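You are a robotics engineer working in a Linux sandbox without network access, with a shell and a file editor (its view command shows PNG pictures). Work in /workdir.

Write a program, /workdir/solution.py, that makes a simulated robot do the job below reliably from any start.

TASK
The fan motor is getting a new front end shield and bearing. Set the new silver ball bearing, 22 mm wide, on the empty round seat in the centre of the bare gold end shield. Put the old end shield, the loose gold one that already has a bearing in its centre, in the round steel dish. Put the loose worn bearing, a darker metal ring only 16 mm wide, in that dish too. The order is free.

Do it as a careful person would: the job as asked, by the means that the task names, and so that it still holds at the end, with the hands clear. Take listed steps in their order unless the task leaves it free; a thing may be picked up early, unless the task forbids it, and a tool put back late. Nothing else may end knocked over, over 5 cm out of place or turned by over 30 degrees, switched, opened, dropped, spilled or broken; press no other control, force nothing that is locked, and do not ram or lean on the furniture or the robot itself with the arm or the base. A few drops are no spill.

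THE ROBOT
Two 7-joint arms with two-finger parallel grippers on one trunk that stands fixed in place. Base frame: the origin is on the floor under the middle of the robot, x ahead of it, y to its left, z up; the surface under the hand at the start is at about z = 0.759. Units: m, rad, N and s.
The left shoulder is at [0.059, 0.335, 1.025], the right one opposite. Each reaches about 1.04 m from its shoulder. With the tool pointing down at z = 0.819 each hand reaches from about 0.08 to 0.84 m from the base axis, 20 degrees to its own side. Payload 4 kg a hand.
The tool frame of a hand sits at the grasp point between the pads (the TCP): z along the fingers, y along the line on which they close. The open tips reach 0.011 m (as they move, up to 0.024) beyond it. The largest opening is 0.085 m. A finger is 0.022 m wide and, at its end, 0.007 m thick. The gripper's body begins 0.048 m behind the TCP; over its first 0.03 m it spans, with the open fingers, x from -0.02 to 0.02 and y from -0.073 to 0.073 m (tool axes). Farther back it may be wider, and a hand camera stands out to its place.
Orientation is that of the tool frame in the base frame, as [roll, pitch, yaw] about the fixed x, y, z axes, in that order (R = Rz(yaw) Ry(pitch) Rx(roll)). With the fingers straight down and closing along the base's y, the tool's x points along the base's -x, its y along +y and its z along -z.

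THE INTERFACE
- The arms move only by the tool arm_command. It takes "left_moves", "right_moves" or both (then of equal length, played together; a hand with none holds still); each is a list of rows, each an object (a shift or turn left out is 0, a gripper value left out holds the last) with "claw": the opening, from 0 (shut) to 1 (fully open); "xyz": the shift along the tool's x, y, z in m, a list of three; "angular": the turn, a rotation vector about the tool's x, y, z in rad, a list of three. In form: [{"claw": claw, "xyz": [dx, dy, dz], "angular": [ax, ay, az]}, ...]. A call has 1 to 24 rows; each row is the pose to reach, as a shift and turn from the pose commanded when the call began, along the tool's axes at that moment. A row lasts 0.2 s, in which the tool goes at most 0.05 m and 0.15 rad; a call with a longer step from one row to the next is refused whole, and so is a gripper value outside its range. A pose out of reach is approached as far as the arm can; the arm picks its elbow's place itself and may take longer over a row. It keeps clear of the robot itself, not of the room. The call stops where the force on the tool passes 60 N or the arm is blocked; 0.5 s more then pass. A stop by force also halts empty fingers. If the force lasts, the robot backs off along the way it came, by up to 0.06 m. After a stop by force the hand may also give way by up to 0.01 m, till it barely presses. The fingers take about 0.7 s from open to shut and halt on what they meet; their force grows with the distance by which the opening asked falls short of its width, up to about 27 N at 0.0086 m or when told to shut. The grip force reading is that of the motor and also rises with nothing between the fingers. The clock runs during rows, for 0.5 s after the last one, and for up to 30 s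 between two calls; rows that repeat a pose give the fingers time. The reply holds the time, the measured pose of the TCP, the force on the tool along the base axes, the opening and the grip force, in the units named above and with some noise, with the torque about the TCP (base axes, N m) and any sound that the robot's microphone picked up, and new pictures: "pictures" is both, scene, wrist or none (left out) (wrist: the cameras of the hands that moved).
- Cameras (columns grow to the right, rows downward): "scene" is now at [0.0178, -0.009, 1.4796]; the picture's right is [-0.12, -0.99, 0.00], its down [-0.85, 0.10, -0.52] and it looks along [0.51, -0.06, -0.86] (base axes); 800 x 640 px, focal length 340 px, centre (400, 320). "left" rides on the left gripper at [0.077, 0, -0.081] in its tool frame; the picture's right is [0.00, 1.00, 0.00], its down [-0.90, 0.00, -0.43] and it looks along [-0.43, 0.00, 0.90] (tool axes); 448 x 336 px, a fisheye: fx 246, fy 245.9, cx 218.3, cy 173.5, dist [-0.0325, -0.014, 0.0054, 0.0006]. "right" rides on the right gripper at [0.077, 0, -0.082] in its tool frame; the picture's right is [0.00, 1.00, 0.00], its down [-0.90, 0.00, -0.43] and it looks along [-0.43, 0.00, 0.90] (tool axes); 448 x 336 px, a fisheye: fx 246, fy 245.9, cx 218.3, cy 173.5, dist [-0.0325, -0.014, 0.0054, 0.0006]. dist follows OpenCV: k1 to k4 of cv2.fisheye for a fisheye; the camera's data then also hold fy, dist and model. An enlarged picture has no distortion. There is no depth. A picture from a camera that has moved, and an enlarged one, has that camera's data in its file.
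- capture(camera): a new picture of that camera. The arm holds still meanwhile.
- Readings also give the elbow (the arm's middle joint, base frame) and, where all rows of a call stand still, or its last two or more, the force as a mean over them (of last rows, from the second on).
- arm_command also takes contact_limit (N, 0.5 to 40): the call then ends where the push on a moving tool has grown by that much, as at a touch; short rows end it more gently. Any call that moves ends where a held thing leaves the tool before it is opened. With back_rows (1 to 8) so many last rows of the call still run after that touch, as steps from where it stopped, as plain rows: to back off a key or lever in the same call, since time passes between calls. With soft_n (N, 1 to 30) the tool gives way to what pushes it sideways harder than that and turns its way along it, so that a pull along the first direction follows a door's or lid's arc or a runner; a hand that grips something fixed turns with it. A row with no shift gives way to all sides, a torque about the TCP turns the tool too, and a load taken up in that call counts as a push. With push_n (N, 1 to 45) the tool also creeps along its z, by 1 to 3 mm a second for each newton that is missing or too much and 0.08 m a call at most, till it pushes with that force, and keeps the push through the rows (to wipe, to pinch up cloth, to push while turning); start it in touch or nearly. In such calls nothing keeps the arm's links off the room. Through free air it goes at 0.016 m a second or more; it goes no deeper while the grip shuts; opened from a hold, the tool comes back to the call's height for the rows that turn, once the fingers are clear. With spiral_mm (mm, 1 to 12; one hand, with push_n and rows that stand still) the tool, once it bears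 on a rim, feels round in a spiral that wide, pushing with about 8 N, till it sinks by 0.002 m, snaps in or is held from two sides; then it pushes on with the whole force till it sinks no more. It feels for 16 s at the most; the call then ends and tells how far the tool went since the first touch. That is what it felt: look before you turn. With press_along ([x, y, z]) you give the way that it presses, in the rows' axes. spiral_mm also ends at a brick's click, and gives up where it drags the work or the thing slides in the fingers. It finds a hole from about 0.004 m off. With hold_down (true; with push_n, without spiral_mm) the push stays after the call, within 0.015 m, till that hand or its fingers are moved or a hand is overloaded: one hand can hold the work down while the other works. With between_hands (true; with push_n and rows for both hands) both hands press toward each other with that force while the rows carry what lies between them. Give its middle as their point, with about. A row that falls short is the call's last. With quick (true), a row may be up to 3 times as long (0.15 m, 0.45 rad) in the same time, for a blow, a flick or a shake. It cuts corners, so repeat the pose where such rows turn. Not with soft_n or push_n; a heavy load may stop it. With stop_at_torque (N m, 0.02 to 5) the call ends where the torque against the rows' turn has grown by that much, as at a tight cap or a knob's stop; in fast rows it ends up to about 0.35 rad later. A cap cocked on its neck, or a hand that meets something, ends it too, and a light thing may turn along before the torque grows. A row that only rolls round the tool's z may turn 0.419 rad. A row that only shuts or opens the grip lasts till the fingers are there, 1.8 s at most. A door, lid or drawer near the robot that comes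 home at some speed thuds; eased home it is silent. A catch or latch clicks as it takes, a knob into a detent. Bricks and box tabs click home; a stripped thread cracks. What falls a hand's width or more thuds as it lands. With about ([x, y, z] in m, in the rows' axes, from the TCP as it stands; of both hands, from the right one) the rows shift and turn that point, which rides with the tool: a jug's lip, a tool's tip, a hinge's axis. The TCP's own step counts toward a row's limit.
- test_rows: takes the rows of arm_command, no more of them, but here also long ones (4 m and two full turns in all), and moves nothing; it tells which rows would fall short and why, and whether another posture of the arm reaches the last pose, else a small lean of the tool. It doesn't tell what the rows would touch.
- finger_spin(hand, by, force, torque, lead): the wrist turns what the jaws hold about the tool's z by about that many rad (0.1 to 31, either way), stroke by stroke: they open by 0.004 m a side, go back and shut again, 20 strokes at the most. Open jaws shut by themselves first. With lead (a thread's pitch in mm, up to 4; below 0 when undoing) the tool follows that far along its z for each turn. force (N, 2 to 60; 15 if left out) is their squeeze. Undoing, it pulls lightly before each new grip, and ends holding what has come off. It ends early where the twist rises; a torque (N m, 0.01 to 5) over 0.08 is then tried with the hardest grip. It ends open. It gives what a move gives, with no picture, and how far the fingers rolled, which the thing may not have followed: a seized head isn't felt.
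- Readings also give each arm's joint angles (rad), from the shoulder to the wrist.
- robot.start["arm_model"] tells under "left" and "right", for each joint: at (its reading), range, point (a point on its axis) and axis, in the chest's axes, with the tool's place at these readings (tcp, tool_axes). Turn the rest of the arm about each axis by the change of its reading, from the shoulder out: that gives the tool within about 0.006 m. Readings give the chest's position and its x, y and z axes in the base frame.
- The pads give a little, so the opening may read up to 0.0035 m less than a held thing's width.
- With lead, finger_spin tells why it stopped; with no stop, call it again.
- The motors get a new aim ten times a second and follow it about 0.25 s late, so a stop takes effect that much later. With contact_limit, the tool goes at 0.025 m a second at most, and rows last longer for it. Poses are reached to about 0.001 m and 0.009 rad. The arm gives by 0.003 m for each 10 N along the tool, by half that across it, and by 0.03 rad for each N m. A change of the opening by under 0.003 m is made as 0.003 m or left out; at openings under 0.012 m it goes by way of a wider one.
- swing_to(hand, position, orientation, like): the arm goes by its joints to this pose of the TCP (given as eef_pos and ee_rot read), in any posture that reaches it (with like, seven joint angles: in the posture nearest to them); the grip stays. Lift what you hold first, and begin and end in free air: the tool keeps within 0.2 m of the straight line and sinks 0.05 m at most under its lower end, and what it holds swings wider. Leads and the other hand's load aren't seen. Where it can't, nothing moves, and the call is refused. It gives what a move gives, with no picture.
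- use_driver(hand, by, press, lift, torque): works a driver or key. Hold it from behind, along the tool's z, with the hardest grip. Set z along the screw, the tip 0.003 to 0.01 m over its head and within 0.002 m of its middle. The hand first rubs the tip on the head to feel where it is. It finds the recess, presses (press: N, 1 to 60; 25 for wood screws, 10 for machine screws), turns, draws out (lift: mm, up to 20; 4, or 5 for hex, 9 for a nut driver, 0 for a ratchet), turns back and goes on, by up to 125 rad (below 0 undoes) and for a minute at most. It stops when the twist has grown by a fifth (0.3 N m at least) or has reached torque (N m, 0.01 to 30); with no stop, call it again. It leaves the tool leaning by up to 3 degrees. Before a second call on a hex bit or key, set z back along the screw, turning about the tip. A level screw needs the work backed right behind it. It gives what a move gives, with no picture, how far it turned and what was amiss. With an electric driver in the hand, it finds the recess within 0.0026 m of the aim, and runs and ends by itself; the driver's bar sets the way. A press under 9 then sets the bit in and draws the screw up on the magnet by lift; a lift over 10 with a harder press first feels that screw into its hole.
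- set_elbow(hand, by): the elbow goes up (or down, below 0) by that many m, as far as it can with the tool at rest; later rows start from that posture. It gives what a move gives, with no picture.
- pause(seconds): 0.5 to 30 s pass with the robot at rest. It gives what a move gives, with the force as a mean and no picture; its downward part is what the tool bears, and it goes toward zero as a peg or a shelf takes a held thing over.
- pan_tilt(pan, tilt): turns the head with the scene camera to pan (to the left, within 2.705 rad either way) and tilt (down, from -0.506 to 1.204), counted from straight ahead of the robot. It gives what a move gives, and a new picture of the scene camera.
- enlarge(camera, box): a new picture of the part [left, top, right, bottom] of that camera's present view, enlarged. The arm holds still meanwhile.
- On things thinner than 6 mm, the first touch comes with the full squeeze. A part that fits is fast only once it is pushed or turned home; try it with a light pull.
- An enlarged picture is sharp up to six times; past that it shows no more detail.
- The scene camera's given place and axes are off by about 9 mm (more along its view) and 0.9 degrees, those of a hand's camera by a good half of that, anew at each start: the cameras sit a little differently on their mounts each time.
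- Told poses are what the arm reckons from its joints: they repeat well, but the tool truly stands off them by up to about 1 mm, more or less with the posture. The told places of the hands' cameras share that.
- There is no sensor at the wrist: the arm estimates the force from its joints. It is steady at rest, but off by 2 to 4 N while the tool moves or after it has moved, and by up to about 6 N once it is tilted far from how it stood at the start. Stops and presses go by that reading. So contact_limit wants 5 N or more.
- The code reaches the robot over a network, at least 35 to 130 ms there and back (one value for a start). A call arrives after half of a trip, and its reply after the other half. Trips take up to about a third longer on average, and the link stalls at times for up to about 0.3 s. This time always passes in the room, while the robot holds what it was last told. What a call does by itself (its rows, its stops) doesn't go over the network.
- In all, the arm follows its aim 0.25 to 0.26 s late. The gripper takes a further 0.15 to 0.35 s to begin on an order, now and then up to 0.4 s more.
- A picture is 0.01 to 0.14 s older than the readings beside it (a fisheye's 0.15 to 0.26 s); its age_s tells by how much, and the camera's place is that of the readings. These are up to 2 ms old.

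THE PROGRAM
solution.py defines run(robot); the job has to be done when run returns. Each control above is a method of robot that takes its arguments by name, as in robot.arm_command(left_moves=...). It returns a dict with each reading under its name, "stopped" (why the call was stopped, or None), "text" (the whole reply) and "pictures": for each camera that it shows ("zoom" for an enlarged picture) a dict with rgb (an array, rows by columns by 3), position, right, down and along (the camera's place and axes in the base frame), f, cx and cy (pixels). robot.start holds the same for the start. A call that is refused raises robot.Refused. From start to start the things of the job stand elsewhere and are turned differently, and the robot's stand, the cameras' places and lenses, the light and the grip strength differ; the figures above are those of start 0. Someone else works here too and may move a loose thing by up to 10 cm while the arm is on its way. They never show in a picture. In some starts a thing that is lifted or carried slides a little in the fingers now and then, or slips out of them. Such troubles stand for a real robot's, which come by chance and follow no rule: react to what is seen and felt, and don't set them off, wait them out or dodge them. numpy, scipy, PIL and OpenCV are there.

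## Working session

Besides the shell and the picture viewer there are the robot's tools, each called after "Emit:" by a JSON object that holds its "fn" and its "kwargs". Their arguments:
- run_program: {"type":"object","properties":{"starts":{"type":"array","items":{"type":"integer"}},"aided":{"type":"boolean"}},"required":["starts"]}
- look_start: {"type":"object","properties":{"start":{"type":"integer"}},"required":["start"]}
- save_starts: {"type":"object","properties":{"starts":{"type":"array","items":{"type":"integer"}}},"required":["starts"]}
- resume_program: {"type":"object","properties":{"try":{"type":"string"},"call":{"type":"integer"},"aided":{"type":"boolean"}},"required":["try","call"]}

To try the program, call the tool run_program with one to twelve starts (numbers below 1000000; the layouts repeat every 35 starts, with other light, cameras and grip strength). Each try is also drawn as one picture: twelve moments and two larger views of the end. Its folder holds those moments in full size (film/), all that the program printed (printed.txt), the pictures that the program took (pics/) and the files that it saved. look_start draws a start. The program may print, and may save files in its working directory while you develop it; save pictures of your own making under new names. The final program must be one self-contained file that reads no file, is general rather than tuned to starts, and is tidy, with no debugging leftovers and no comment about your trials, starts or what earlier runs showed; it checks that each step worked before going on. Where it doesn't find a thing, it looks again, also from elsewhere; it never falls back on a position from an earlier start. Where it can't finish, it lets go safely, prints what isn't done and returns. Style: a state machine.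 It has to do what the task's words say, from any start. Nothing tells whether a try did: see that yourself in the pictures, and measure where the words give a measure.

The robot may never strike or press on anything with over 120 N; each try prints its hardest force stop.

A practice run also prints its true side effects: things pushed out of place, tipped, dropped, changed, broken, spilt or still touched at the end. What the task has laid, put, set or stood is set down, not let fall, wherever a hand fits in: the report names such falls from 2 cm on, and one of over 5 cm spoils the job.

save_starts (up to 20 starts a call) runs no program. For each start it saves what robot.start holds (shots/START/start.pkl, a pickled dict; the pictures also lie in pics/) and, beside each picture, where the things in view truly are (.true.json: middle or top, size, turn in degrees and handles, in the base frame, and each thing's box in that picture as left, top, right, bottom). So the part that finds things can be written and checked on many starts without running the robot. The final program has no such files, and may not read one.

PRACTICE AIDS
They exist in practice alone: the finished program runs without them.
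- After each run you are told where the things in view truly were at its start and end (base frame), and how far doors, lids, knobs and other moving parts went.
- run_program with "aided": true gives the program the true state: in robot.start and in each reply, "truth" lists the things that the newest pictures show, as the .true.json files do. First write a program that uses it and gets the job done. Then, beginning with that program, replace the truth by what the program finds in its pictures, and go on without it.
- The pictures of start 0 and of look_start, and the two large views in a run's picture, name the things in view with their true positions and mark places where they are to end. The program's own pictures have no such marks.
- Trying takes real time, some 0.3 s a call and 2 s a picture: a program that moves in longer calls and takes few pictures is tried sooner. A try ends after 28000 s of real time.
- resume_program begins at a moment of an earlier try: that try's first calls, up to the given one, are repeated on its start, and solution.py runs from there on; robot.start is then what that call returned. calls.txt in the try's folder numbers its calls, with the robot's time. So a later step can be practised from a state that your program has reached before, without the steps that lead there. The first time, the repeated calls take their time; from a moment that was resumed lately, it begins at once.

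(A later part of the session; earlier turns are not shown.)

```bash
cd /workdir && cat dev/p1_head.py dev/p2_vision.py
```

```text
"""Fit a fan motor's new bearing and put the old parts in the dish.

The head camera finds the parts, the left hand's camera measures them by their
edges, and the left hand moves them one by one.  A state machine runs the job;
each step is checked by sight or by touch before the next one begins.
"""
from collections import Counter
from contextlib import suppress
from dataclasses import dataclass, field, replace
from enum import Enum, auto
from functools import lru_cache
from itertools import product

import cv2
import numpy as np
from scipy.optimize import least_squares
from scipy.spatial.transform import Rotation

BENCH = 0.760                    # height of the cloth that the parts lie on
SEAT_HEIGHT = 0.0072             # of the seat, over the foot of an end shield
DISH_FLOOR = 0.014               # of the dish's floor, over its foot
UP = np.array([0.0, 0.0, 1.0])


# ------------------------------------------------------------------ geometry

def turn(vector):
    return Rotation.from_rotvec(vector).as_matrix()


def heading(angle):
    return np.array([np.cos(angle), np.sin(angle), 0.0])


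def azimuth_of(vector):
    return np.arctan2(vector[1], vector[0])


def wrap(angle):
    return (angle + np.pi) % (2 * np.pi) - np.pi


def apart(a, b):
    """Horizontal distance between points."""
    return np.linalg.norm((a - b)[..., :2], axis=-1)


def at_height(point, height):
    return np.array([point[0], point[1], height])


def over(value):
    """By how many millimetres a length is above zero."""
    return 1000 * max(0.0, value)


@dataclass
class Pose:
    position: np.ndarray
    axes: np.ndarray = field(default_factory=lambda: np.eye(3))

    def __matmul__(self, other):
        return replace(other, position=self.carry(other.position), axes=self.axes @ other.axes)

    def inverse(self):
        return Pose(-self.axes.T @ self.position, self.axes.T)

    def carry(self, points):
        return points @ self.axes.T + self.position

    def shifted(self, shift):
        return replace(self, position=self.position + shift)

    def raised_to(self, height):
        return replace(self, position=at_height(self.position, height))

    def step_to(self, other):
        """The shift and the turn that lead to another pose, in this one's axes."""
        step = self.inverse() @ other
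        return step.position, Rotation.from_matrix(step.axes).as_rotvec()

    @property
    def slant(self):
        return float(np.arccos(np.clip(self.axes[2, 2], -1.0, 1.0)))

    @property
    def yaw(self):
        return azimuth_of(self.axes[:, 0])


def upright(position, yaw):
    return Pose(position, np.column_stack([heading(yaw), heading(yaw + np.pi / 2), UP]))


# ----------------------------------------------------------------- the parts

FLANGE_HALF, FLANGE_CORNER = 0.0362, 0.015
QUARTER = turn([0.0, np.pi / 2, 0.0])


def arc(radius, height, count, centre=(0.0, 0.0), start=0.0, span=2 * np.pi):
    """Points on an edge, each with the edge's direction."""
    angles = start + (np.arange(count) + 0.5) * span / count
    return np.array([[[*centre, height] + radius * heading(a), heading(a + np.pi / 2)] for a in angles])


def rings(height, *radii):
    return np.vstack([arc(radius, height, 40) for radius in radii])


def fourfold(*edges):
    return np.vstack([np.vstack(edges) @ turn(UP * k * np.pi / 2) for k in range(4)])


def flange(height):
    """The rounded square rim of an end shield."""
    side = [[[FLANGE_HALF, s / 1000, height], [0.0, 1.0, 0.0]] for s in (-20, -17, -14, -11, 11, 14, 17, 20)]
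    return fourfold(side, arc(FLANGE_CORNER, height, 12, (FLANGE_HALF - FLANGE_CORNER,) * 2, span=np.pi / 2))


def screw_holes(height):
    return fourfold(arc(0.00185, height, 12, (0.0279, 0.0279)))


def vents():
    """The slots and holes in the back of an end shield."""
    slot = [arc(radius, height, 7, start=-0.25, span=0.5) for radius, height in ((0.0229, 0.023), (0.0279, 0.022))]
    return np.vstack([fourfold(*slot, arc(0.0014, 0.0227, 6, (0.0182, 0.0182))), arc(0.0039, 0.022, 16)])


@dataclass(frozen=True, eq=False)
class Shape:
    """A thing in one of the ways that it can lie."""
    edges: np.ndarray            # by which it is known from above
    grain: float                 # the size of the detail by which it is searched for
    height: float
    girth: tuple                 # outer radius at the foot and at the top
    bore: tuple = (-1.0, -1.0)   # inner radius likewise, of a hollow thing
    floor: tuple = ((0.0,), (0.0,))  # radii inside it, and the heights of its floor there
    box: tuple = ()              # half length, half width and corner radius, of a thing that isn't round
    period: float = 0.0          # the turn after which such a thing looks the same
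    depths: tuple = ()           # under its top, to which the fingers may take it
    righted: "Shape" = None      # what it is after a quarter turn toward lying on its foot

    @property
    def radius(self):
        return float(np.hypot(*self.edges[:, 0, :2].T).max())

    @property
    def stands(self):
        return self.period > np.pi / 2


def on_edge(shape, rims, depths, period=2 * np.pi):
    """A shape stood on its edge, with its top looking along x: the upper parts of its rims, and its flanks."""
    radius, half, rims = shape.girth[0], shape.height / 2, np.vstack(rims)
    flanks = [[[-0.1 * radius, side * 0.99 * radius, half * share], UP]
              for side in (-1, 1) for share in np.linspace(0.45, 1.6, 14)]
    edges = np.vstack([rims[rims[:, 0, 0] < -0.45 * abs(rims[:, 0, 1])], flanks]) @ QUARTER.T
    edges[:, 0] += [-half, 0.0, radius]
    return Shape(edges, radius / 16, 2 * radius, shape.girth, box=(half, radius, 0.002), period=period,
                 depths=tuple(radius + depth for depth in depths), righted=shape)


@dataclass
class Part(Pose):
    """A thing at a pose, with the origin in the middle of its foot."""
    shape: Shape = None
    quality: float = 0.0         # the share of its edges that showed in a picture

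    @classmethod
    def under(cls, shape, top, axes):
        return cls(top - axes[:, 2] * shape.height, axes, shape)

    @property
    def top(self):
        return self.carry(UP * self.shape.height)

    def righted(self):
        """The same thing at the same place, in the frame that a quarter turn brings upright."""
        shape, axes = self.shape.righted, self.axes @ QUARTER
        return Part.under(shape, (self.position + self.top + axes[:, 2] * shape.height) / 2, axes)

    def outline(self):
        """Its edge points and their directions."""
        return self.carry(self.shape.edges[:, 0]), self.shape.edges[:, 1] @ self.axes.T

    def hull(self):
        shape = self.shape
        foot = arc(shape.girth[0], 0.0, 24)[:, 0] * [shape.box[0] / shape.box[1] if shape.box else 1.0, 1.0, 1.0]
        return self.carry(np.vstack([shape.edges[::2, 0], foot]))

    def clearance(self, points):
        """How far the points of a body are from its wall, all on one side of that or over it."""
        shape, local = self.shape, self.inverse().carry(points)
        radius, z = np.hypot(local[:, 0], local[:, 1]), local[:, 2]
        outside = radius - np.interp(z, (0.0, shape.height), shape.girth)
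        if shape.box:
            outside = np.hypot(*np.maximum(abs(local[:, :2]) - shape.box[:2] + shape.box[2], 0.0).T) - shape.box[2]
        inside = np.interp(z, (0.0, shape.height), shape.bore) - radius
        return float(max(np.maximum(side, z - shape.height).min() for side in (outside, inside)))

    def ground(self, points):
        """The height of its floor under each point that is inside it, else the bench's."""
        radius = apart(points, self.position)
        return np.where(radius < self.shape.bore[0], self.position[2] + np.interp(radius, *self.shape.floor), BENCH)


STEEL_DISH = Shape(np.vstack([arc(0.0743, 0.042, 120), arc(0.0627, DISH_FLOOR, 60)]), grain=0.0018, height=0.042,
                   girth=(0.066, 0.077), bore=(0.057, 0.071), floor=((0.0,), (DISH_FLOOR,)))

BEARING = Shape(rings(0.007, 0.00392, 0.0058, 0.00911, 0.01065), grain=0.0004, height=0.007,
                girth=(0.011, 0.011), depths=(0.0045, 0.0037, 0.003, 0.0023))
BEARING_ON_EDGE = on_edge(BEARING, [arc(0.0108, 0.0068, 50), arc(0.0108, 0.0002, 50)], (0.005, 0.003, 0.0015))
BEARING_ON_BACK = replace(BEARING, edges=np.vstack([rings(0.007, 0.00392, 0.00915), rings(0.006, 0.011)]),
                          righted=BEARING_ON_EDGE)

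RING = Shape(np.vstack([arc(0.00395, 0.006, 30), arc(0.00795, 0.006, 60)]), grain=0.0004, height=0.006,
             girth=(0.008, 0.008), depths=(0.0042, 0.0035, 0.0028, 0.0021))
RING_ON_EDGE = on_edge(RING, [arc(0.0079, 0.0059, 50), arc(0.0079, 0.0001, 50)], (0.004, 0.0025, 0.001), np.pi)

BARE_SHIELD = Shape(np.vstack([flange(0.023), screw_holes(0.023)]), grain=0.0008, height=0.024,
                    girth=(0.035, 0.035), bore=(0.032, 0.032), box=(FLANGE_HALF, FLANGE_HALF, FLANGE_CORNER),
                    floor=((0.003, 0.004, 0.016, 0.017), (SEAT_HEIGHT, 0.0082, 0.0082, 0.003)), period=np.pi / 2)
SHIELD = replace(BARE_SHIELD, edges=np.vstack([BARE_SHIELD.edges, BEARING.edges[::3]]), depths=(0.013,))
LEANING_SHIELD = replace(SHIELD, edges=np.vstack([BARE_SHIELD.edges, arc(0.033, 0.024, 60)]), grain=0.0018)
SHIELD_ON_EDGE = on_edge(SHIELD, [flange(0.024), flange(0.022), arc(0.034, 0.0015, 110)], (0.01, 0.004))
SHIELD_ON_BACK = replace(SHIELD, edges=np.vstack([flange(0.001), screw_holes(0.001), vents()]), bore=(-1.0, -1.0),
                         depths=(0.018, 0.014), righted=SHIELD_ON_EDGE)

NEW, WORN, OLD, BARE, DISH = "new bearing", "worn bearing", "old end shield", "bare end shield", "dish"
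SHAPES = {DISH: (STEEL_DISH,), OLD: (SHIELD, SHIELD_ON_BACK, SHIELD_ON_EDGE), BARE: (BARE_SHIELD,),
          NEW: (BEARING, BEARING_ON_BACK, BEARING_ON_EDGE), WORN: (RING, RING_ON_EDGE)}
DESTINATION = {WORN: DISH, OLD: DISH, NEW: BARE}


# -------------------------------------------------------------------- vision

FLAT = (np.eye(3),)
SEEN = 0.6                       # the share of a part's edges that has to show in a close view
WELL_SEEN = 0.78                 # and the share with which no other pose has to be tried


def pixels(camera, local):
    """Where points in a camera's own axes show in its picture."""
    x, y, z = np.moveaxis(local, -1, 0)
    scale = 1.0 / np.maximum(z, 1e-3)
    if camera.get("model") == "fisheye":
        radius = np.hypot(x, y) + 1e-9
        angle = np.arctan2(radius, z)
        scale = angle * np.polyval([*camera["dist"][::-1], 1.0], angle ** 2) / radius
    return np.stack([camera["cx"] + camera["f"] * x * scale,
                     camera["cy"] + camera.get("fy", camera["f"]) * y * scale], -1)


def camera_pose(picture):
    axes = np.column_stack([picture["right"], picture["down"], picture["along"]])
    return Pose(np.array(picture["position"], float), Rotation.from_matrix(axes).as_matrix())


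def sample(image, uv):
    uv = uv.astype(np.float32)
    return cv2.remap(image, uv[..., 0], uv[..., 1], cv2.INTER_LINEAR)


def best_first(parts):
    return sorted(parts, key=lambda part: -part.quality)


class View:
    """A picture, with the means to find parts in it by their edges."""

    def __init__(self, picture, correction, blockers=(), exact=False):
        self.picture = picture
        self.camera = camera_pose(picture) @ correction
        self.exact = exact       # whether the camera's place is known well
        self.image = cv2.GaussianBlur(picture["rgb"].astype(np.float32), (0, 0), 0.9)
        self.gx = cv2.Sobel(self.image, -1, 1, 0) / 8
        self.gy = cv2.Sobel(self.image, -1, 0, 1) / 8
        self.noise = max(0.5, float(np.percentile(np.hypot(self.gx, self.gy).sum(2) / 1.7, 30)))
        self.clear = np.zeros(self.image.shape[:2], np.float32)
        self.clear[3:-3, 3:-3] = 1.0
        for corners in blockers:
            hull = cv2.convexHull(np.clip(self.project(corners), -2e4, 2e4).astype(np.int32))
            cv2.fillConvexPoly(self.clear, hull, 0.0)

    def project(self, points):
        return pixels(self.picture, (points - self.camera.position) @ self.camera.axes)

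    def scale(self, point):
        """Pixels to the metre at a point."""
        return self.picture["f"] / max(0.02, (point - self.camera.position) @ self.camera.axes[:, 2])

    def onto(self, points, height):
        """Follow the lines of sight through points to a level plane."""
        rays = points - self.camera.position
        return self.camera.position + rays * ((height - self.camera.position[2]) / rays[..., 2:])

    def edge_field(self, grid, step):
        """The edges in a plan view: the cosine and the sine of twice their direction."""
        uv = self.project(grid)
        plan = sample(cv2.GaussianBlur(self.image, (0, 0), 0.3 * step * self.scale(grid.mean((0, 1)))), uv)
        gx, gy = cv2.Sobel(plan, -1, 1, 0), cv2.Sobel(plan, -1, 0, 1)
        lines = cv2.Canny(gx.astype(np.int16), gy.astype(np.int16), 15, 40, L2gradient=True) / np.float32(255)
        weight = lines * cv2.erode(sample(self.clear, uv), np.ones((5, 5))) / ((gx * gx + gy * gy).sum(2) + 1)
        return [2.5 * cv2.GaussianBlur(part.sum(2) * weight, (0, 0), 1.0) for part in (gy * gy - gx * gx, -2 * gx * gy)]

    def propose(self, shape, top, span, attitudes, count):
        """The poses, with the top near a point, at which the picture's edges run most like the shape's."""
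        step, rim = shape.grain, int(1.2 * shape.radius / shape.grain)
        ticks = np.arange(-int(span / step) - rim, int(span / step) + rim + 1) * step
        grid = np.stack(np.broadcast_arrays(top[0] + ticks, top[1] + ticks[:, None], top[2]), -1)
        cosine, sine = self.edge_field(grid, step)
        scores = []
        for axes in attitudes:
            points, directions = Part.under(shape, top, axes).outline()
            flat = self.onto(points, top[2])
            along = (self.onto(points + 1e-4 * directions, top[2]) - flat) @ [1, 1j, 0]
            cells = np.clip(np.round((flat - top)[:, :2] / step).astype(int) + rim, 0, 2 * rim)
            kernel = np.zeros((2 * rim + 1,) * 2, complex)
            np.add.at(kernel, (cells[:, 1], cells[:, 0]), (along / abs(along)) ** 2 / len(cells))
            score = cv2.filter2D(cosine, -1, kernel.real) + cv2.filter2D(sine, -1, kernel.imag)
            scores.append(score[rim:-rim, rim:-rim])
        best, which = np.max(scores, 0), np.argmax(scores, 0)
        parts = []
        while len(parts) < count and best.max() > 0.12:
            row, column = np.unravel_index(best.argmax(), best.shape)
            parts.append(Part.under(shape, grid[row + rim, column + rim], attitudes[which[row, column]]))
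            cv2.circle(best, (int(column), int(row)), rim // 2, -1.0, -1)
        return parts

    def edges_near(self, part, window):
        """For each edge point: its pixel, its normal, and how far along that an edge lies."""
        points, directions = part.outline()
        uv = self.project(points)
        normal = (self.project(points + 1e-4 * directions) - uv)[:, ::-1] * [1, -1]
        normal /= np.linalg.norm(normal, axis=1, keepdims=True) + 1e-12
        offsets = np.arange(-int(2 * window) - 1, int(2 * window) + 2) / 2
        track = uv[:, None] + offsets[:, None] * normal[:, None]
        gx, gy = sample(self.gx, track), sample(self.gy, track)
        nx, ny = normal[:, 0, None, None], normal[:, 1, None, None]
        across = np.linalg.norm(gx * nx + gy * ny, axis=2)
        askew = np.linalg.norm(gx * ny - gy * nx, axis=2)
        left, here, right = across[:, :-2], across[:, 1:-1], across[:, 2:]
        edge = (here >= left) & (here >= right) & (here > 2 * self.noise) & (here > 2 * askew[:, 1:-1])
        pick = np.arange(len(uv)), (edge * here * (1 - 0.5 * (offsets[1:-1] / window) ** 2)).argmax(1)
        bend = np.minimum(left[pick] - 2 * here[pick] + right[pick], -1e-6)
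        offset = offsets[1:-1][pick[1]] + np.clip(0.25 * (left[pick] - right[pick]) / bend, -0.5, 0.5)
        visible = sample(self.clear, uv[None])[0] > 0.9
        return uv, normal, offset, edge[pick] & visible, visible

    def tolerance(self, part):
        return max(0.9, 0.5 * part.shape.grain * self.scale(part.position))

    def quality(self, part):
        """The share of a part's edges that show.  One that stands on its edge needs both of its flanks."""
        _, _, offset, found, visible = self.edges_near(part, 1.5 * self.tolerance(part))
        shown, edges = found & (abs(offset) < self.tolerance(part)), part.shape.edges
        share = shown.sum() / max(visible.sum(), 0.5 * len(visible))
        flanks = [(edges[:, 1, 0] > 0.9) & (side * edges[:, 0, 1] > 0) for side in (-1, 1) if part.shape.stands]
        return min([share, *(0.3 + shown[flank].mean() for flank in flanks)])

    def fit(self, start, slack):
        """Draw a part onto the edges; slack is the leeway of its height and of its slant."""
        shape, change, tolerance = start.shape, np.zeros(6), self.tolerance(start)
        stiffness = 1.0 / np.array([0.1, 0.1, slack[0], slack[1], slack[1], 1.0 if shape.period else 1e-3])

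        def posed(values):
            return Part.under(shape, start.top + values[:3], start.axes @ turn(values[3:]))

        for width in (5, 4, 3, 2, 2, 1.5, 1, 1):
            uv, normal, offset, found, _ = self.edges_near(posed(change), width * tolerance)
            slopes = np.column_stack([((self.project(posed(change + step).outline()[0]) - uv) * normal).sum(1) / 1e-5
                                      for step in np.eye(6) * 1e-5])
            step = np.zeros(6)
            for _ in range(4):
                weight = found / (tolerance ** 2 + ((offset - slopes @ step) * 4 / width) ** 2)
                step = np.linalg.solve((slopes.T * weight) @ slopes + np.diag(stiffness ** 2),
                                       (slopes.T * weight) @ offset - stiffness ** 2 * change)
            change += step
        return replace(posed(change), quality=self.quality(posed(change)))

    def find(self, shape, top, span, attitudes=FLAT, slack=(0.005, 0.05), count=1):
        """Parts of a shape with their top near a point, the best first."""
        if shape.period:
            attitudes = [axes @ turn(UP * a) for axes in attitudes for a in np.arange(0.05, shape.period, np.pi / 30)]
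        return best_first(self.fit(guess, slack) for guess in self.propose(shape, top, span, attitudes, count))

    def faces(self, top, axes):
        """Whether a face at a point is turned far enough toward the camera to be known."""
        sight = self.camera.position - top
        return axes[:, 2] @ sight > 0.45 * np.linalg.norm(sight)

    def find_leaning(self, shape, place, span, slant):
        """Parts of a shape that lean by about an angle, any way that shows their face."""
        top = place + UP * (shape.girth[0] * np.sin(slant) + shape.height * np.cos(slant))
        ways = np.linspace(0, 2 * np.pi, int(6 + 20 * np.sin(slant)), endpoint=False)
        attitudes = [axes for axes in (turn(slant * heading(way)) for way in ways) if self.faces(top, axes)]
        coarse = LEANING_SHIELD if shape is SHIELD else replace(shape, grain=max(shape.grain, shape.radius / 25))
        guesses = self.find(coarse, top, span, attitudes, (0.015, 0.2), count=3) if attitudes else []
        parts = [part for guess in guesses for part in self.find(shape, guess.top, 0.003, (guess.axes,), (0.01, 0.1))]
        return [part for part in parts if self.faces(part.top, part.axes)]

    def unmirrored(self, part):
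        """A round face looks the same leaning either way from the line of sight; the rim of its foot tells which."""
        def foot(pose):
            near = azimuth_of(pose.inverse().carry(self.camera.position))
            rim = arc(pose.shape.girth[0], 0.0005, 30, start=near - 0.9, span=1.8)
            return self.quality(replace(pose, shape=replace(pose.shape, edges=rim)))

        sight = self.camera.position - part.top
        twin = Part.under(part.shape, part.top, turn(np.pi * sight / np.linalg.norm(sight)) @ part.axes)
        return max(part, self.fit(twin, (0.01, 0.1)), key=lambda pose: pose.quality + 0.4 * foot(pose))

    def is_grey(self, points):
        colour = np.median(sample(self.image, self.project(points)[None])[0], axis=0)
        return colour.max() < 1.5 * colour.min()

    def shows(self, shape, top):
        return any(part.quality > 0.55 for part in self.find(shape, top, 0.005))


def mount_correction(sightings):
    """How the hand camera truly sits on its mount, where the bearing's top then is, and the misfit.

    Each sighting is a told pose of the camera with the top of the new bearing in its axes.
    """
    def misfit(values):
        correction = Pose(values[:3], turn(values[3:6]))
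        gaps = [(camera @ correction).carry(point) - values[6:] for camera, point in sightings]
        sunk = values[8] - BENCH - BEARING.height
        return np.concatenate([values[:3] / [0.004, 0.004, 0.012], values[3:6] / 0.008,
                               [sunk / 0.0005], np.ravel(gaps) / 0.0002])

    camera, point = sightings[-1]
    best = least_squares(misfit, np.concatenate([np.zeros(6), camera.carry(point)]), x_scale=1e-3)
    return Pose(best.x[:3], turn(best.x[3:6])), best.x[6:], 0.0002 * float(np.sqrt(np.mean(best.fun[7:] ** 2)))


class Booth:
    """The room there is to work in, from a picture of the head camera."""
    CELL = 0.004
    DEPTH, HEIGHT = 0.25, 0.51   # of the side walls, from the tall things at the back and from the bench
    XS, YS = np.arange(0.3, 1.1, CELL), np.arange(-0.7, 0.7, CELL)

    def __init__(self, view, back):
        uv = view.project(np.stack(np.broadcast_arrays(self.XS[:, None], self.YS, BENCH), -1))
        _, green, blue = np.moveaxis(sample(view.image, uv), -1, 0)
        wall = (blue > 1.8 * green) & (green < 0.3 * np.percentile(green, 80))
        walled = self.YS[wall[(self.XS > 0.65) & (self.XS < 0.9)].mean(0) > 0.6]
        self.left = walled[walled > 0.1].min(initial=0.45)
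        self.right = walled[walled < -0.1].max(initial=-0.45)
        self.back = back         # behind it, tall things may stand
        self.busy = (sample(np.hypot(view.gx, view.gy).max(2), uv) > 7).astype(np.float32)

    def across(self, share):
        return self.left + share * (self.right - self.left)

    def clutter(self, points, radius):
        """The share of the bench within a radius of each point that isn't plain cloth."""
        cells = np.stack([points[..., 1] - self.YS[0], points[..., 0] - self.XS[0]], -1) / self.CELL
        return sample(cv2.GaussianBlur(self.busy, (0, 0), 0.6 * radius / self.CELL), cells)

    def intrusion(self, points):
        """How far low points reach in among the tall things at the back."""
        return points[points[:, 2] < BENCH + 0.21, 0].max(initial=0.0) - self.back

    def room(self, points):
        """How far some points are from the walls."""
        return min(self.left - points[..., 1].max(), points[..., 1].min() - self.right)

    def elbow_room(self, points):
        """How far some points are from the left wall, which they may pass in front or over the top."""
        gaps = ([self.back - self.DEPTH, self.left, BENCH + self.HEIGHT] - points) * [1, 1, -1]
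        return np.linalg.norm(np.maximum(gaps, 0.0), axis=1).min()
```

```bash
cd /workdir && cat dev/p3_hand.py dev/p4_arm.py
```

```text
# ---------------------------------------------------------- the hand's shape

FULL_OPENING = 0.085
PAD_HALF = 0.0105                # half the width of a fingertip
SHOULDER = np.array([0.059, 0.335, 1.025])
UPPER_ARM, FOREARM, HAND = 0.421, 0.314, 0.31


def tip_reach(opening):
    """How far beyond the TCP the fingertips are; they swing out on links as they shut."""
    return -0.0329 + np.sqrt(0.057 ** 2 - (opening / 2 - 0.006) ** 2)


def block(*sections):
    """Points on a bar with the given cross-sections (z, x from, x to, y from, y to)."""
    rows = np.vstack([np.linspace(a, b, 2 + int(abs(b[0] - a[0]) / 0.005))
                      for a, b in zip(sections, sections[1:])])
    shares = np.linspace(0, 1, 5)
    return np.array([[x0 + u * (x1 - x0), y0 + v * (y1 - y0), z] for z, x0, x1, y0, y1 in rows
                     for u in shares for v in shares[::2] if u in (0, 1) or v in (0, 1)])


def hand_parts(opening):
    """The convex parts of the gripper as points in the tool frame; the camera comes last."""
    tip, face = tip_reach(opening), opening / 2
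    finger = [
        block((tip, -PAD_HALF, PAD_HALF, face, face + 0.0075), (tip - 0.038, -0.011, 0.011, face, face + 0.0075)),
        block((tip - 0.016, -0.007, 0.007, face + 0.007, face + 0.013),
              (tip - 0.040, -0.0135, 0.0135, face + 0.002, face + 0.024),
              (tip - 0.055, -0.0135, 0.0135, face + 0.002, face + 0.031)),
        block((tip - 0.039, -0.02, 0.02, face + 0.001, face + 0.014), (-0.078, -0.02, 0.02, 0.007, 0.02)),
        block((tip - 0.05, -0.012, 0.012, face + 0.018, face + 0.031), (-0.085, -0.012, 0.012, 0.045, 0.068)),
    ]
    body = block((-0.072, -0.03, 0.03, -0.04, 0.04), (-0.14, -0.04, 0.04, -0.04, 0.04))
    camera = block((-0.066, 0.06, 0.095, -0.02, 0.02), (-0.11, 0.04, 0.105, -0.02, 0.02))
    return finger + [part * [1, -1, 1] for part in finger] + [body, camera]


@lru_cache(maxsize=None)
def hand_points(opening):
    return np.vstack(hand_parts(opening))


def fingertips(width, opening):
    """Points on the ends of the fingers as they go from an opening to a width."""
    return np.array([[x, side * y, tip_reach(width)] for x in (-PAD_HALF, 0.0, PAD_HALF) for side in (-1, 1)
                     for y in np.linspace(width / 2, opening / 2 + 0.0075, 3)])


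def tool_axes(azimuth, tilt):
    """Fingers down, leaning forward by tilt along the azimuth, with the camera in front."""
    return Rotation.from_euler("xyz", [np.pi, -tilt, azimuth]).as_matrix()


def outward(point):
    """The azimuth in which the arm reaches out to a point."""
    return azimuth_of(point - SHOULDER)


def strain(tool):
    """A cost for an arm that is stretched out, here or a little higher, or has its wrist straight."""
    wrist = tool.carry(-UP * HAND) - SHOULDER
    reach = np.linalg.norm(wrist)
    stretch = max(reach, np.linalg.norm(wrist + 0.06 * UP)) - 0.965 * (UPPER_ARM + FOREARM)
    sag = np.arccos(np.clip((reach ** 2 + FOREARM ** 2 - UPPER_ARM ** 2) / (2 * reach * FOREARM), -1, 1))
    forearm = np.arccos(-wrist[2] / reach) - sag
    fingers = np.arctan2(tool.axes[:, 2] @ heading(azimuth_of(wrist)), -tool.axes[2, 2])
    return 2 * over(stretch) + 15 * max(0.0, 0.25 + fingers - forearm) + 60 * max(0.0, fingers - forearm)


def forearm_points(tool):
    """Points from the wrist to the elbow, which stands up and swings out as the fingers lean to the right."""
    wrist = tool.carry(-UP * HAND) - SHOULDER
    reach, left = np.linalg.norm(wrist), heading(azimuth_of(wrist) + np.pi / 2)
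    along = min(UPPER_ARM, (reach ** 2 + UPPER_ARM ** 2 - FOREARM ** 2) / (2 * reach))
    swivel = 0.25 - tool.axes[:, 2] @ left
    across = np.cos(swivel) * np.cross(wrist / reach, left) + np.sin(swivel) * left
    return SHOULDER + np.linspace(wrist, along * wrist / reach + np.sqrt(UPPER_ARM ** 2 - along ** 2) * across, 12)


# ----------------------------------------------------------------- the robot

class Missing(Exception):
    """A part isn't where it was looked for."""


class Dropped(Exception):
    """The part has left the fingers."""


class Blocked(Exception):
    """The arm has met something, or can't get to a pose."""


def read_pose(reply, hand):
    return Pose(np.array(reply[hand + "_eef_pos"]), Rotation.from_euler("xyz", reply[hand + "_ee_rot"]).as_matrix())


def path_through(start, waypoints, stride):
    poses = []
    for here, there in zip((start, *waypoints), waypoints):
        shift, spin = here.step_to(there)
        count = int(np.ceil(max(np.linalg.norm(shift) / stride, np.linalg.norm(spin) / 0.1, 1.0)))
        poses += [here @ Pose(shift * k / count, turn(spin * k / count)) for k in range(1, count + 1)]
    return poses


def rows_for(start, poses, **extra):
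    return [{"xyz": shift.tolist(), "angular": spin.tolist(), **extra}
            for shift, spin in map(start.step_to, poses)]


class Rig:
    """The left arm with its gripper, and the cameras of that hand and of the head."""
    PARKED = Pose(np.array([0.37, 0.42, 1.02]), tool_axes(0.0, 0.26))
    POSTURE = [-0.2, 0.0, 0.0, 1.9, 0.0, 0.9, 0.0]

    def __init__(self, robot):
        self.robot = robot
        self.holding = 0.0       # the width of the part in the fingers
        self.read(robot.start)
        self.aim = self.pose     # of the last move
        self.lenses = dict(robot.start["pictures"])
        self.mount = self.pose.inverse() @ camera_pose(self.lenses["left"])
        self.corrections = {"left": Pose(np.zeros(3)), "scene": Pose(np.zeros(3))}
        self.calibrated = False

    def read(self, reply):
        self.pose, self.width, self.elbow = read_pose(reply, "left"), reply["left_width"], reply["left_elbow"][2]
        if self.holding and (self.width < 0.5 * self.holding or "left the tool" in (reply.get("stopped") or "")):
            self.holding = 0.0
            raise Dropped
        return reply

    def make_ready(self):
        """Draw both hands back from the booth, and turn the left one's camera to the front."""
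        right = read_pose(self.robot.start, "right")
        aside = [replace(right, position=np.array(place))
                 for place in ([0.32, right.position[1], 1.08], [0.30, -0.42, 1.05])]
        self.read(self.robot.arm_command(right_moves=rows_for(right, path_through(right, aside, 0.04)[:24])))
        self.move(replace(self.pose, position=np.array([0.33, self.pose.position[1], 1.05])), opening=FULL_OPENING)
        self.swing(self.PARKED)

    def swing(self, pose):
        """Go to a pose in front of the booth, with the arm in its working posture."""
        angles = Rotation.from_matrix(pose.axes).as_euler("xyz")
        self.read(self.robot.swing_to(hand="left", position=pose.position.tolist(),
                                      orientation=angles.tolist(), like=self.POSTURE))

    def move(self, *waypoints, stride=0.03, opening=None, touch=None):
        """Go through waypoints.  With touch, stop at that force.  Tell whether the move fell short."""
        start, poses, self.aim = self.pose, path_through(self.pose, waypoints, stride), waypoints[-1]
        claw = {} if opening is None else {"claw": min(1.0, opening / FULL_OPENING)}
        guard = {} if touch is None else {"contact_limit": touch}
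        while poses:
            batch, poses = poses[:24], poses[24:]
            if self.read(self.robot.arm_command(left_moves=rows_for(start, batch, **claw), **guard))["stopped"]:
                if touch is None:
                    raise Blocked
                return True
            start = batch[-1]
            if np.linalg.norm(start.position - self.pose.position) > 0.015:
                raise Blocked
        return np.linalg.norm(self.aim.position - self.pose.position) > 0.005

    def settle(self, target):
        """Take out the error that a move has left."""
        for _ in range(3):
            error = target.position - self.pose.position
            if np.linalg.norm(error) < 0.0007:
                return
            self.move(target.shifted(-0.3 * error))
        if np.linalg.norm(target.position - self.pose.position) > 0.003:
            raise Blocked

    def drag(self, shift, force):
        """Slide the fingertips along while they press on what they touch."""
        poses = path_through(self.pose, [self.pose.shifted(shift)], 0.0015)
        self.read(self.robot.arm_command(left_moves=rows_for(self.pose, poses[:24]), push_n=force))

    def raise_elbow(self):
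        """Keep the elbow well over the walls of the booth."""
        if self.elbow < 1.18:
            self.read(self.robot.set_elbow(hand="left", by=0.15))

    def grip(self, opening):
        self.read(self.robot.arm_command(left_moves=[{"claw": min(1.0, opening / FULL_OPENING)}] * 3))

    def overview(self, pan):
        """Turn the head to the bench and take its whole picture."""
        self.lenses["scene"] = self.read(self.robot.pan_tilt(pan=pan, tilt=0.82))["pictures"]["scene"]
        return View(self.lenses["scene"], self.corrections["scene"])

    def view(self, camera, point, radius, blockers=()):
        """A picture of a camera, enlarged to a radius round a point."""
        self.read(self.robot.pause(seconds=0.5))
        lens, correction = self.lenses[camera], self.corrections[camera]
        eye = (self.pose @ self.mount if camera == "left" else camera_pose(lens)) @ correction
        local = eye.inverse().carry(point)
        size = np.array(lens["rgb"].shape[1::-1])
        half = max(lens["f"] * radius / np.linalg.norm(local), size[0] / 12)
        if 2 * half > size.min():
            picture = self.robot.capture(camera=camera)["pictures"][camera]
        else:
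            middle = np.clip(pixels(lens, local), half, size - half)
            box = [int(edge) for edge in (*(middle - half), *(middle + half))]
            picture = self.robot.enlarge(camera=camera, box=box)["pictures"]["zoom"]
        if camera == "left":
            blockers = [*blockers, *(self.pose.carry(part) for part in hand_parts(self.width)[:-1])]
        return View(picture, correction, blockers, exact=camera == "left" and self.calibrated)
```

```bash
cd /workdir && cat dev/p5_scene.py
```

```text
# ------------------------------------------------------------- what is known

LEDGES = (0.0, SEAT_HEIGHT, DISH_FLOOR, SHIELD.height, STEEL_DISH.height)  # where a part may lie, over the bench
ANY_HEIGHT = (-0.024, -0.012, 0.0, 0.012, 0.024)  # and seem to lie, to a camera whose place isn't known well
SLANTS = (0.25, 0.5, 0.75, 1.0)
STANDING_SLACK = (0.001, 0.03)   # seen from above, a part on its edge tells little of its height and slant
TILE = 0.02                      # the span within which a standing part looks much the same


class Scene:
    """The booth and the parts as they were last seen."""

    def __init__(self):
        self.booth = None
        self.parts = {}
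        self.handled = set()     # parts that the hand has been at; they may lie any way

    def note(self, name, part):
        last = self.parts.get(name)
        if last and last.shape is part.shape is BEARING_ON_EDGE and last.axes[:, 0] @ part.axes[:, 0] < 0:
            part = replace(part, axes=part.axes @ turn(np.pi * UP))  # from above, its two faces look alike
        self.parts[name] = part
        if name not in self.handled:
            self.booth.back = max(self.booth.back, part.position[0] + 0.02)

    def others(self, name):
        return [part for other, part in self.parts.items() if other != name]

    def is_near(self, name, point, distance):
        return name in self.parts and apart(point, self.parts[name].position) < distance

    def ground(self, name, points):
        """The height of the floor that a part would have under it at each point."""
        hosts = [host for host in self.others(name) if host.shape.bore[0] > SHAPES[name][0].girth[0]]
        return np.max([np.full(points.shape[:-1], BENCH), *(host.ground(points) for host in hosts)], axis=0)

    def clearance(self, name, points):
        """How far some points are from all parts but one."""
        return min((part.clearance(points) for part in self.others(name) if apart(points[0], part.position) < 0.25),
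                   default=1.0)

    def at_rest(self, view, name, part):
        """The part lying flat on what is under it, unless an exact view speaks against that."""
        ground = self.ground(name, part.position)
        top = view.onto(part.top, ground + part.shape.height)
        flat = replace(part, position=at_height(top, ground), axes=upright(top, part.yaw).axes)
        if view.exact:
            flat = view.fit(flat, (1e-5, 1e-4))
        sunk = part.position[2] < ground and part.slant < 0.1
        if sunk or flat.quality > part.quality - 0.1:
            return flat
        return view.unmirrored(part) if part.slant > 0.1 and not part.shape.period else part

    def is_that_shield(self, view, name, part):
        """The old end shield is the one with a bearing, as long as nothing has been moved."""
        if self.handled & {OLD, NEW} and self.is_near(BARE if name == OLD else OLD, part.position, 0.03):
            return False
        if part.shape.righted or part.slant > 0.15:
            return name in self.handled
        if name == BARE and NEW in self.handled:
            return True
        return view.shows(BEARING, part.carry(UP * BEARING.height)) == (name == OLD)

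    def is_that_bearing(self, view, name, part):
        """It is neither the bearing in the old end shield nor the other loose one."""
        if OLD in self.parts and self.is_near(OLD, view.onto(part.top, self.parts[OLD].position[2] + 0.007), 0.012):
            return False
        if name not in self.handled and view.shows(BARE_SHIELD, part.position + UP * SHIELD.height):
            return False
        if part.shape.stands:
            return view.is_grey(part.carry(part.shape.edges[:, 0] * [0, 1, 1]))
        return all(view.fit(Part.under(rival, part.top, part.axes), (0.002, 0.02)).quality < part.quality
                   for rival in SHAPES[WORN if name == NEW else NEW] if not rival.stands)

    def is_borne(self, name, part):
        """Whether a part lies on the floor, on something small or on another part."""
        hull = part.hull()
        gap = (hull[:, 2] - self.ground(name, hull)).min()
        return -0.008 < gap and (gap < 0.012 or self.clearance(name, hull) < 0.004)

    def is_detail(self, view, name, part):
        """Whether a part shows within the outline of a larger one."""
        return any(apart(view.onto(part.top, other.top[2]), other.position) < other.shape.girth[1]
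                   for other in self.others(name) if other.shape.radius > part.shape.radius)

    def could_be(self, view, name, part):
        """Tell a part from what looks like it."""
        if name in self.handled:
            doubtful = (part.shape.stands or part.slant > 0.2) and part.position[0] > self.booth.back
            possible = not doubtful and self.is_borne(name, part)
        else:
            possible = not self.is_detail(view, name, part)
        if not possible or self.booth.room(part.position) < 0.0:
            return False
        if name in (OLD, BARE):
            return self.is_that_shield(view, name, part)
        return name == DISH or self.is_that_bearing(view, name, part)

    def candidates(self, view, name, place, span, thorough):
        """Batches of what might be a part near a place, the likelier ways to lie first."""
        handled, last = name in self.handled, self.parts.get(name)
        lying = [shape for shape in SHAPES[name] if not shape.stands] if handled else SHAPES[name][:1]
        rises = ANY_HEIGHT if not view.exact else LEDGES if handled else (0.0,)
        if last is not None and (last.slant > 0.1 or last.shape.stands):
            slack = STANDING_SLACK if last.shape.stands else (0.01, 0.1)
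            yield [view.fit(last, slack), *view.find(last.shape, last.top, span, (last.axes,), slack)]
        yield [part for shape, rise in product(lying, rises) for part in
               view.find(shape, at_height(place, BENCH + rise + shape.height), span, count=2 + int(span / 0.05))]
        if not (handled and thorough):
            return
        count = int(np.ceil(span / TILE))
        ticks = (2 * np.arange(count) + 1 - count) * TILE
        tiles = [place + [x, y, 0.0] for x, y in product(ticks, ticks)]
        yield [part for shape, tile in product(SHAPES[name][len(lying):], tiles) for part in
               view.find(shape, at_height(tile, self.ground(name, tile) + shape.height), TILE, slack=STANDING_SLACK)]
        for slant in SLANTS:
            yield [part for shape in lying
                   for part in view.find_leaning(shape, at_height(place, BENCH + 0.008), span, slant)]

    def sightings(self, view, name, place, span, least=SEEN, thorough=True):
        """Where a picture shows a part within a span of a place, the best first."""
        kept = []
        for batch in self.candidates(view, name, place, span, thorough):
            rested = [self.at_rest(view, name, part) for part in batch if part.quality > 0.8 * least]
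            pool, kept = best_first(kept + rested), []
            for part in pool:
                vague = part.slant > 0.2 and name != OLD  # a leaning ring fits many things
                clear = part.quality > least + 0.1 * vague
                fresh = all(apart(part.top, other.top) > part.shape.radius for other in kept)
                if clear and fresh and self.could_be(view, name, part):
                    kept.append(part)
            if kept and kept[0].quality > WELL_SEEN:
                break
        return kept

    def is_in_place(self, name):
        part, host = self.parts[name], self.parts[DESTINATION[name]]
        offset = apart(part.position, host.position)
        sunk = abs(part.position[2] - host.ground(host.position)) < 0.004
        if part.shape.righted or part.slant > 0.1 or not sunk:
            return False
        if name == NEW:
            return offset < 0.0015
        if name == OLD:
            return offset < 0.032 and not self.is_near(WORN, part.position, 0.036)
        leaves_room = offset > 0.027 or self.is_near(OLD, host.position, 0.032)
        return offset < 0.047 and leaves_room


# --------------------------------------------------------------------- plans

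HOPELESS = 1000.0                # the cost of a pose that the hand can't take
TILTS = np.arange(-0.5, 1.13, 0.06)  # with these, nothing of the hand is lower than its fingertips


@dataclass
class Stance:
    """How the hand stands to take or to leave a part."""
    tool: Pose
    width: float                 # of what comes between the fingers
    opening: float
    cost: float
    held: Part = None            # the part in the tool frame, the way up that it is to be set down

    @property
    def back(self):
        """The way back along the fingers, for a unit of height."""
        return UP + self.tool.axes[:, 2] * [1, 1, 0] / min(self.tool.axes[2, 2], -0.75)


def cheapest(stances, *surcharges):
    """The stance that costs least; a surcharge is worked out only while it can matter."""
    best = None
    for stance in sorted(stances, key=lambda stance: stance.cost):
        for surcharge in surcharges:
            if best is None or stance.cost < min(best.cost, HOPELESS):
                stance.cost += surcharge(stance)
        if best is None or stance.cost < best.cost:
            best = stance
    return best


def grips(shape):
    """How the fingers may close on a part: azimuth, offset from its middle, depth, width, spare opening, cost."""
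    spares = ((0.015, 0.0), (0.010, 5.0)) if shape.radius > 0.02 else ((0.014, 0.0), (0.008, 3.0), (0.005, 7.0))
    for (rank, depth), (spare, cost) in product(enumerate(shape.depths), spares):
        for azimuth in (0.0, np.pi) if shape.righted else (0.0,):
            yield azimuth, 0.0, depth, 2 * shape.girth[0], spare, cost + 2 * rank
            if shape.stands:     # on its faces
                yield azimuth + np.pi / 2, 0.0, 0.6 * depth, 2 * shape.box[0], spare, cost + 2 * rank + 3
    if shape is SHIELD:          # astride its wall
        for (rank, depth), side in product(enumerate(shape.depths), (-0.033, 0.033)):
            yield 0.0, side, depth, 0.005, 0.018, 15.0 + 2 * rank


def tilt_of(tool):
    return np.arctan2(tool.axes[2, 0], -tool.axes[2, 2])


@lru_cache(maxsize=None)
def holds(shape):
    """Stances in a part's own frame.  Those with which the hand can right a fallen part are preferred."""
    part, stances = Part(np.zeros(3), shape=shape), []
    for tilt, shift, (azimuth, side, depth, width, spare, cost) in product(
            TILTS, (-0.0095, -0.005, 0.0, 0.005, 0.0095), grips(shape)):
        # The end of the pads passes the part's middle at the depth, with that shift from their own middle.
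        axes = tool_axes(azimuth, tilt)
        tool = Pose(np.array([0.0, side, shape.height - depth]) - axes @ [shift, 0.0, tip_reach(width)], axes)
        tips, hand, held = fingertips(width, width), hand_points(width + spare), tool.inverse() @ part
        if min(part.clearance(tool.carry(hand[half])) for half in (hand[:, 1] < 0, hand[:, 1] >= 0)) < 0.002:
            continue
        if side and tool.carry(tips)[:, 2].min() < 0.007:
            continue
        cost += 6 * abs(tilt - 0.2) + 200 * abs(shift + depth * np.sin(tilt) / 2)
        if shape.righted:
            end = held.righted().inverse()
            fall = -end.carry(tips)[:, 2].min()
            if abs(tilt_of(end) - TILTS.mean()) < 0.86 and abs(end.axes[2, 1]) < 0.1 and fall < 0.01:
                held, cost = held.righted(), cost + over(fall)
            else:
                cost += 50
        stances.append(Stance(tool, width, width + spare, cost, held))
    return stances


class Planner:
    """Chooses poses and paths for the hand from what is known."""

    def __init__(self, scene):
        self.scene = scene
        self.failures = []       # tool poses that didn't work, each with the radius within which to shun it

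    def shun(self, tool, radius=0.005):
        self.failures.append((tool, radius))

    def awkwardness(self, name, tool, points):
        """A cost for holding the tool at a pose, with the points that ride on it."""
        booth, points, arm = self.scene.booth, tool.carry(points), forearm_points(tool)
        room = min(booth.room(points), booth.room(arm[0]) - 0.05) - 0.02
        gap = min(self.scene.clearance(name, points), points[:, 2].min() - BENCH + 0.008, room)
        repeats = sum(all(np.linalg.norm(tool.step_to(failed), axis=1) < (radius, 0.25))
                      for failed, radius in self.failures)
        return (2 * over(0.006 - gap) + 10 * over(0.001 - gap) + HOPELESS * (gap < -0.0015) + 10 * repeats
                + 0.4 * over(booth.intrusion(points)) + over(0.085 - booth.elbow_room(arm)))

    def headroom(self, name, stance):
        """How high the fingertips are over the floor."""
        tips = stance.tool.carry(fingertips(stance.width, stance.opening))
        return float((tips[:, 2] - self.scene.ground(name, tips)).min())

    def vantage(self, point, mount, distance, side=0.0, tilt=0.45):
        """A pose from which the hand's camera looks at a point, from farther off if there is no room."""
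        stances, hand = [], hand_points(FULL_OPENING)
        for swing, lean, farther in product((0.0, -0.3, 0.3, -0.6, 0.6), np.arange(0.15, 1.0, 0.05), (1.0, 1.4, 2.0)):
            axes = tool_axes(outward(point) + side + swing, lean)
            tool = Pose(point - axes @ mount.carry(UP * distance * farther), axes)
            cost = strain(tool) + 8 * abs(swing) + 10 * abs(lean - tilt) + 40 * (farther - 1)
            stances.append(Stance(tool, 0.0, FULL_OPENING, cost))
        return cheapest(stances, lambda stance: 3 * over(self.scene.booth.intrusion(stance.tool.carry(hand)) + 0.03),
                        lambda stance: self.awkwardness(None, stance.tool, hand)).tool

    def landing(self, name, hold, spot):
        """A cost for setting a part down on a spot with a hold."""
        end = replace(hold, tool=upright(spot, outward(spot)) @ hold.tool)
        return (min(strain(end.tool), 60.0) + 3 * over(0.001 - self.headroom(name, end))
                + min(self.awkwardness(name, end.tool, hand_points(hold.width + 0.006)), 60.0))

    def grasp(self, name):
        """The best way to take a part that also lets the hand set it down again, if there is one."""
        part, spot = self.scene.parts[name], min(self.spots(name), key=lambda spot: spot[1])[0]
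        straight, period = outward(part.position) - part.yaw, part.shape.period
        spins = np.arange(0.0, 6.28, period) if period else straight + np.arange(-15, 16) * 0.2
        stances = []
        for hold in holds(part.shape):
            cost = hold.cost + (0.0 if part.shape.righted else 0.5 * self.landing(name, hold, spot))
            stances += [replace(hold, tool=part @ upright(np.zeros(3), spin) @ hold.tool, cost=cost + 5 * swing)
                        for spin, swing in zip(spins, abs(wrap(spins + hold.tool.yaw - straight))) if swing < 1.9]
        best = cheapest(stances, lambda stance: strain(stance.tool) + HOPELESS * (strain(stance.tool) > 40),
                        lambda stance: 15 * over(0.001 - self.headroom(name, stance)),
                        lambda stance: self.awkwardness(name, stance.tool, hand_points(stance.opening)))
        return best if best.cost < HOPELESS else None

    def touch(self, name, point, azimuth):
        """A pose with the shut fingertips on a point, and their breadth along an azimuth."""
        tools = [Pose(point + UP * tip_reach(0.0), tool_axes(azimuth + flip, 0.0)) for flip in (0.0, np.pi)]
        return min(tools, key=lambda tool: 50 * abs(wrap(tool.yaw - outward(point)))
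                   + self.awkwardness(name, tool, hand_points(0.0)))

    def spots(self, name):
        """Places for a part at its destination, each with a cost."""
        host = self.scene.parts[DESTINATION[name]]
        middle = at_height(host.position, host.ground(host.position))
        if name == NEW:
            return [(middle, 0.0)]
        # The bearing goes to the far side of the dish, and leaves the near side to the shield.
        mate, offset, radii = ((OLD, 0.038, (0.03, 0.038, 0.043)) if name == WORN else
                               (WORN, -0.012, (0.004, 0.012, 0.019)))
        wanted = middle + offset * heading(outward(middle))
        spots = [middle + radius * heading(outward(middle) + k * np.pi / 8) for radius in radii for k in range(16)]
        return [(spot, 100 * apart(spot, wanted) + 100 * self.scene.is_near(mate, spot, 0.044)) for spot in spots]

    def free_spots(self, name, origin):
        """Places with room round them where a part can be laid aside, each with a cost."""
        booth, reach = self.scene.booth, SHAPES[name][0].radius + 0.025
        spots = np.array([[x, booth.across(share), BENCH]
                          for x, share in product(np.arange(0.46, 0.73, 0.02), np.linspace(0.15, 0.85, 21))])
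        costs = 100 * booth.clutter(spots[None], reach)[0] + 30 * apart(spots, origin)
        for other in self.scene.others(name):
            costs += 2000 * np.maximum(0.0, other.shape.radius + reach + 0.02 - apart(spots, other.position))
        return list(zip(spots, costs))

    def outlook(self, name, part):
        """A cost for the next step in righting a part."""
        if not part.shape.righted:
            return 0.0
        spins = (0.0,) if part.shape.stands else np.arange(4) * np.pi / 2
        tools = [part @ Pose(UP * part.shape.height / 2, tool_axes(spin + azimuth, tilt))
                 for spin in spins for azimuth, tilt in ((0.0, TILTS[0]), (np.pi, TILTS[-1]))]
        return min(strain(tool) + self.awkwardness(name, tool, hand_points(FULL_OPENING))
                   for tool in tools if abs(wrap(tool.yaw - outward(part.position))) < 1.75)

    def release(self, name, tool, held, width, spots):
        """The best way to set a part, now held with the tool at a pose, down on one of some spots."""
        hold, load, stances = held.inverse(), held.hull(), []
        for (spot, cost), swing, spare in product(spots, np.arange(-5, 6) * 0.3, (0.010, 0.005)):
            azimuth = outward(spot) + swing
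            cost += 5 * abs(swing) + 3 * abs(azimuth - tool.yaw) + 5 * (spare < 0.01)
            stances.append(Stance(upright(spot, azimuth - hold.yaw) @ hold, width, round(width + spare, 4), cost))

        def awkwardness(stance):
            return self.awkwardness(name, stance.tool, np.vstack([hand_points(stance.opening), load]))

        best = cheapest(stances, lambda stance: strain(stance.tool), awkwardness,
                        lambda stance: self.outlook(name, stance.tool @ held))
        return replace(best, tool=best.tool.shifted(UP * max(0.0, -self.headroom(name, best))))

    def clearest(self, name, points, *ways):
        """Of some directions, the first in which points can rise well clear of the other parts, or else the best."""
        return max(ways, key=lambda way: min(
            0.005, *(self.scene.clearance(name, points + way * rise) for rise in np.arange(1, 10) * 0.005)))

    def level(self, name, path):
        """The height for a carried part's foot: just over the things along a path."""
        reach = SHAPES[name][0].radius + 0.03
        tops = [other.top[2] for other in self.scene.others(name)
                if apart(path, other.position).min() < other.shape.radius + reach]
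        return max([BENCH + SHIELD.height, *tops]) + 0.013

    def route(self, name, start, end):
        """A path for a carried part: over plain cloth where it can, and into the dish from the robot's side."""
        shares = np.linspace(0.0, 1.0, 41)
        bows = np.array(list(product(np.linspace(-0.3, 0.3, 13), *[np.linspace(-0.12, 0.12, 7)] * 2)))
        sways = bows @ np.sin(np.pi * np.outer([1, 2, 3], shares))
        paths = start + shares[:, None] * (end - start) + sways[..., None] * np.cross(UP, end - start)
        radius = SHAPES[name][0].radius + 0.015
        risk = 1.0 + 8 * self.scene.booth.clutter(paths, radius)
        risk += 200 * np.maximum(0.0, paths[..., 0] - max(start[0], end[0]))
        for other in self.scene.others(name):
            distance = apart(paths, other.position)
            nearness = np.clip((other.shape.radius + radius + 0.02 - distance) / 0.03, 0.0, 1.0)
            if other.shape is STEEL_DISH:
                behind = (paths - other.position) @ heading(outward(other.position)) / (distance + 1e-9)
                nearness *= (distance > 0.06) * (1 + behind)
            risk += 8 * nearness
        return paths[(risk[:, 1:] * apart(paths[:, 1:], paths[:, :-1])).sum(1).argmin()]
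```

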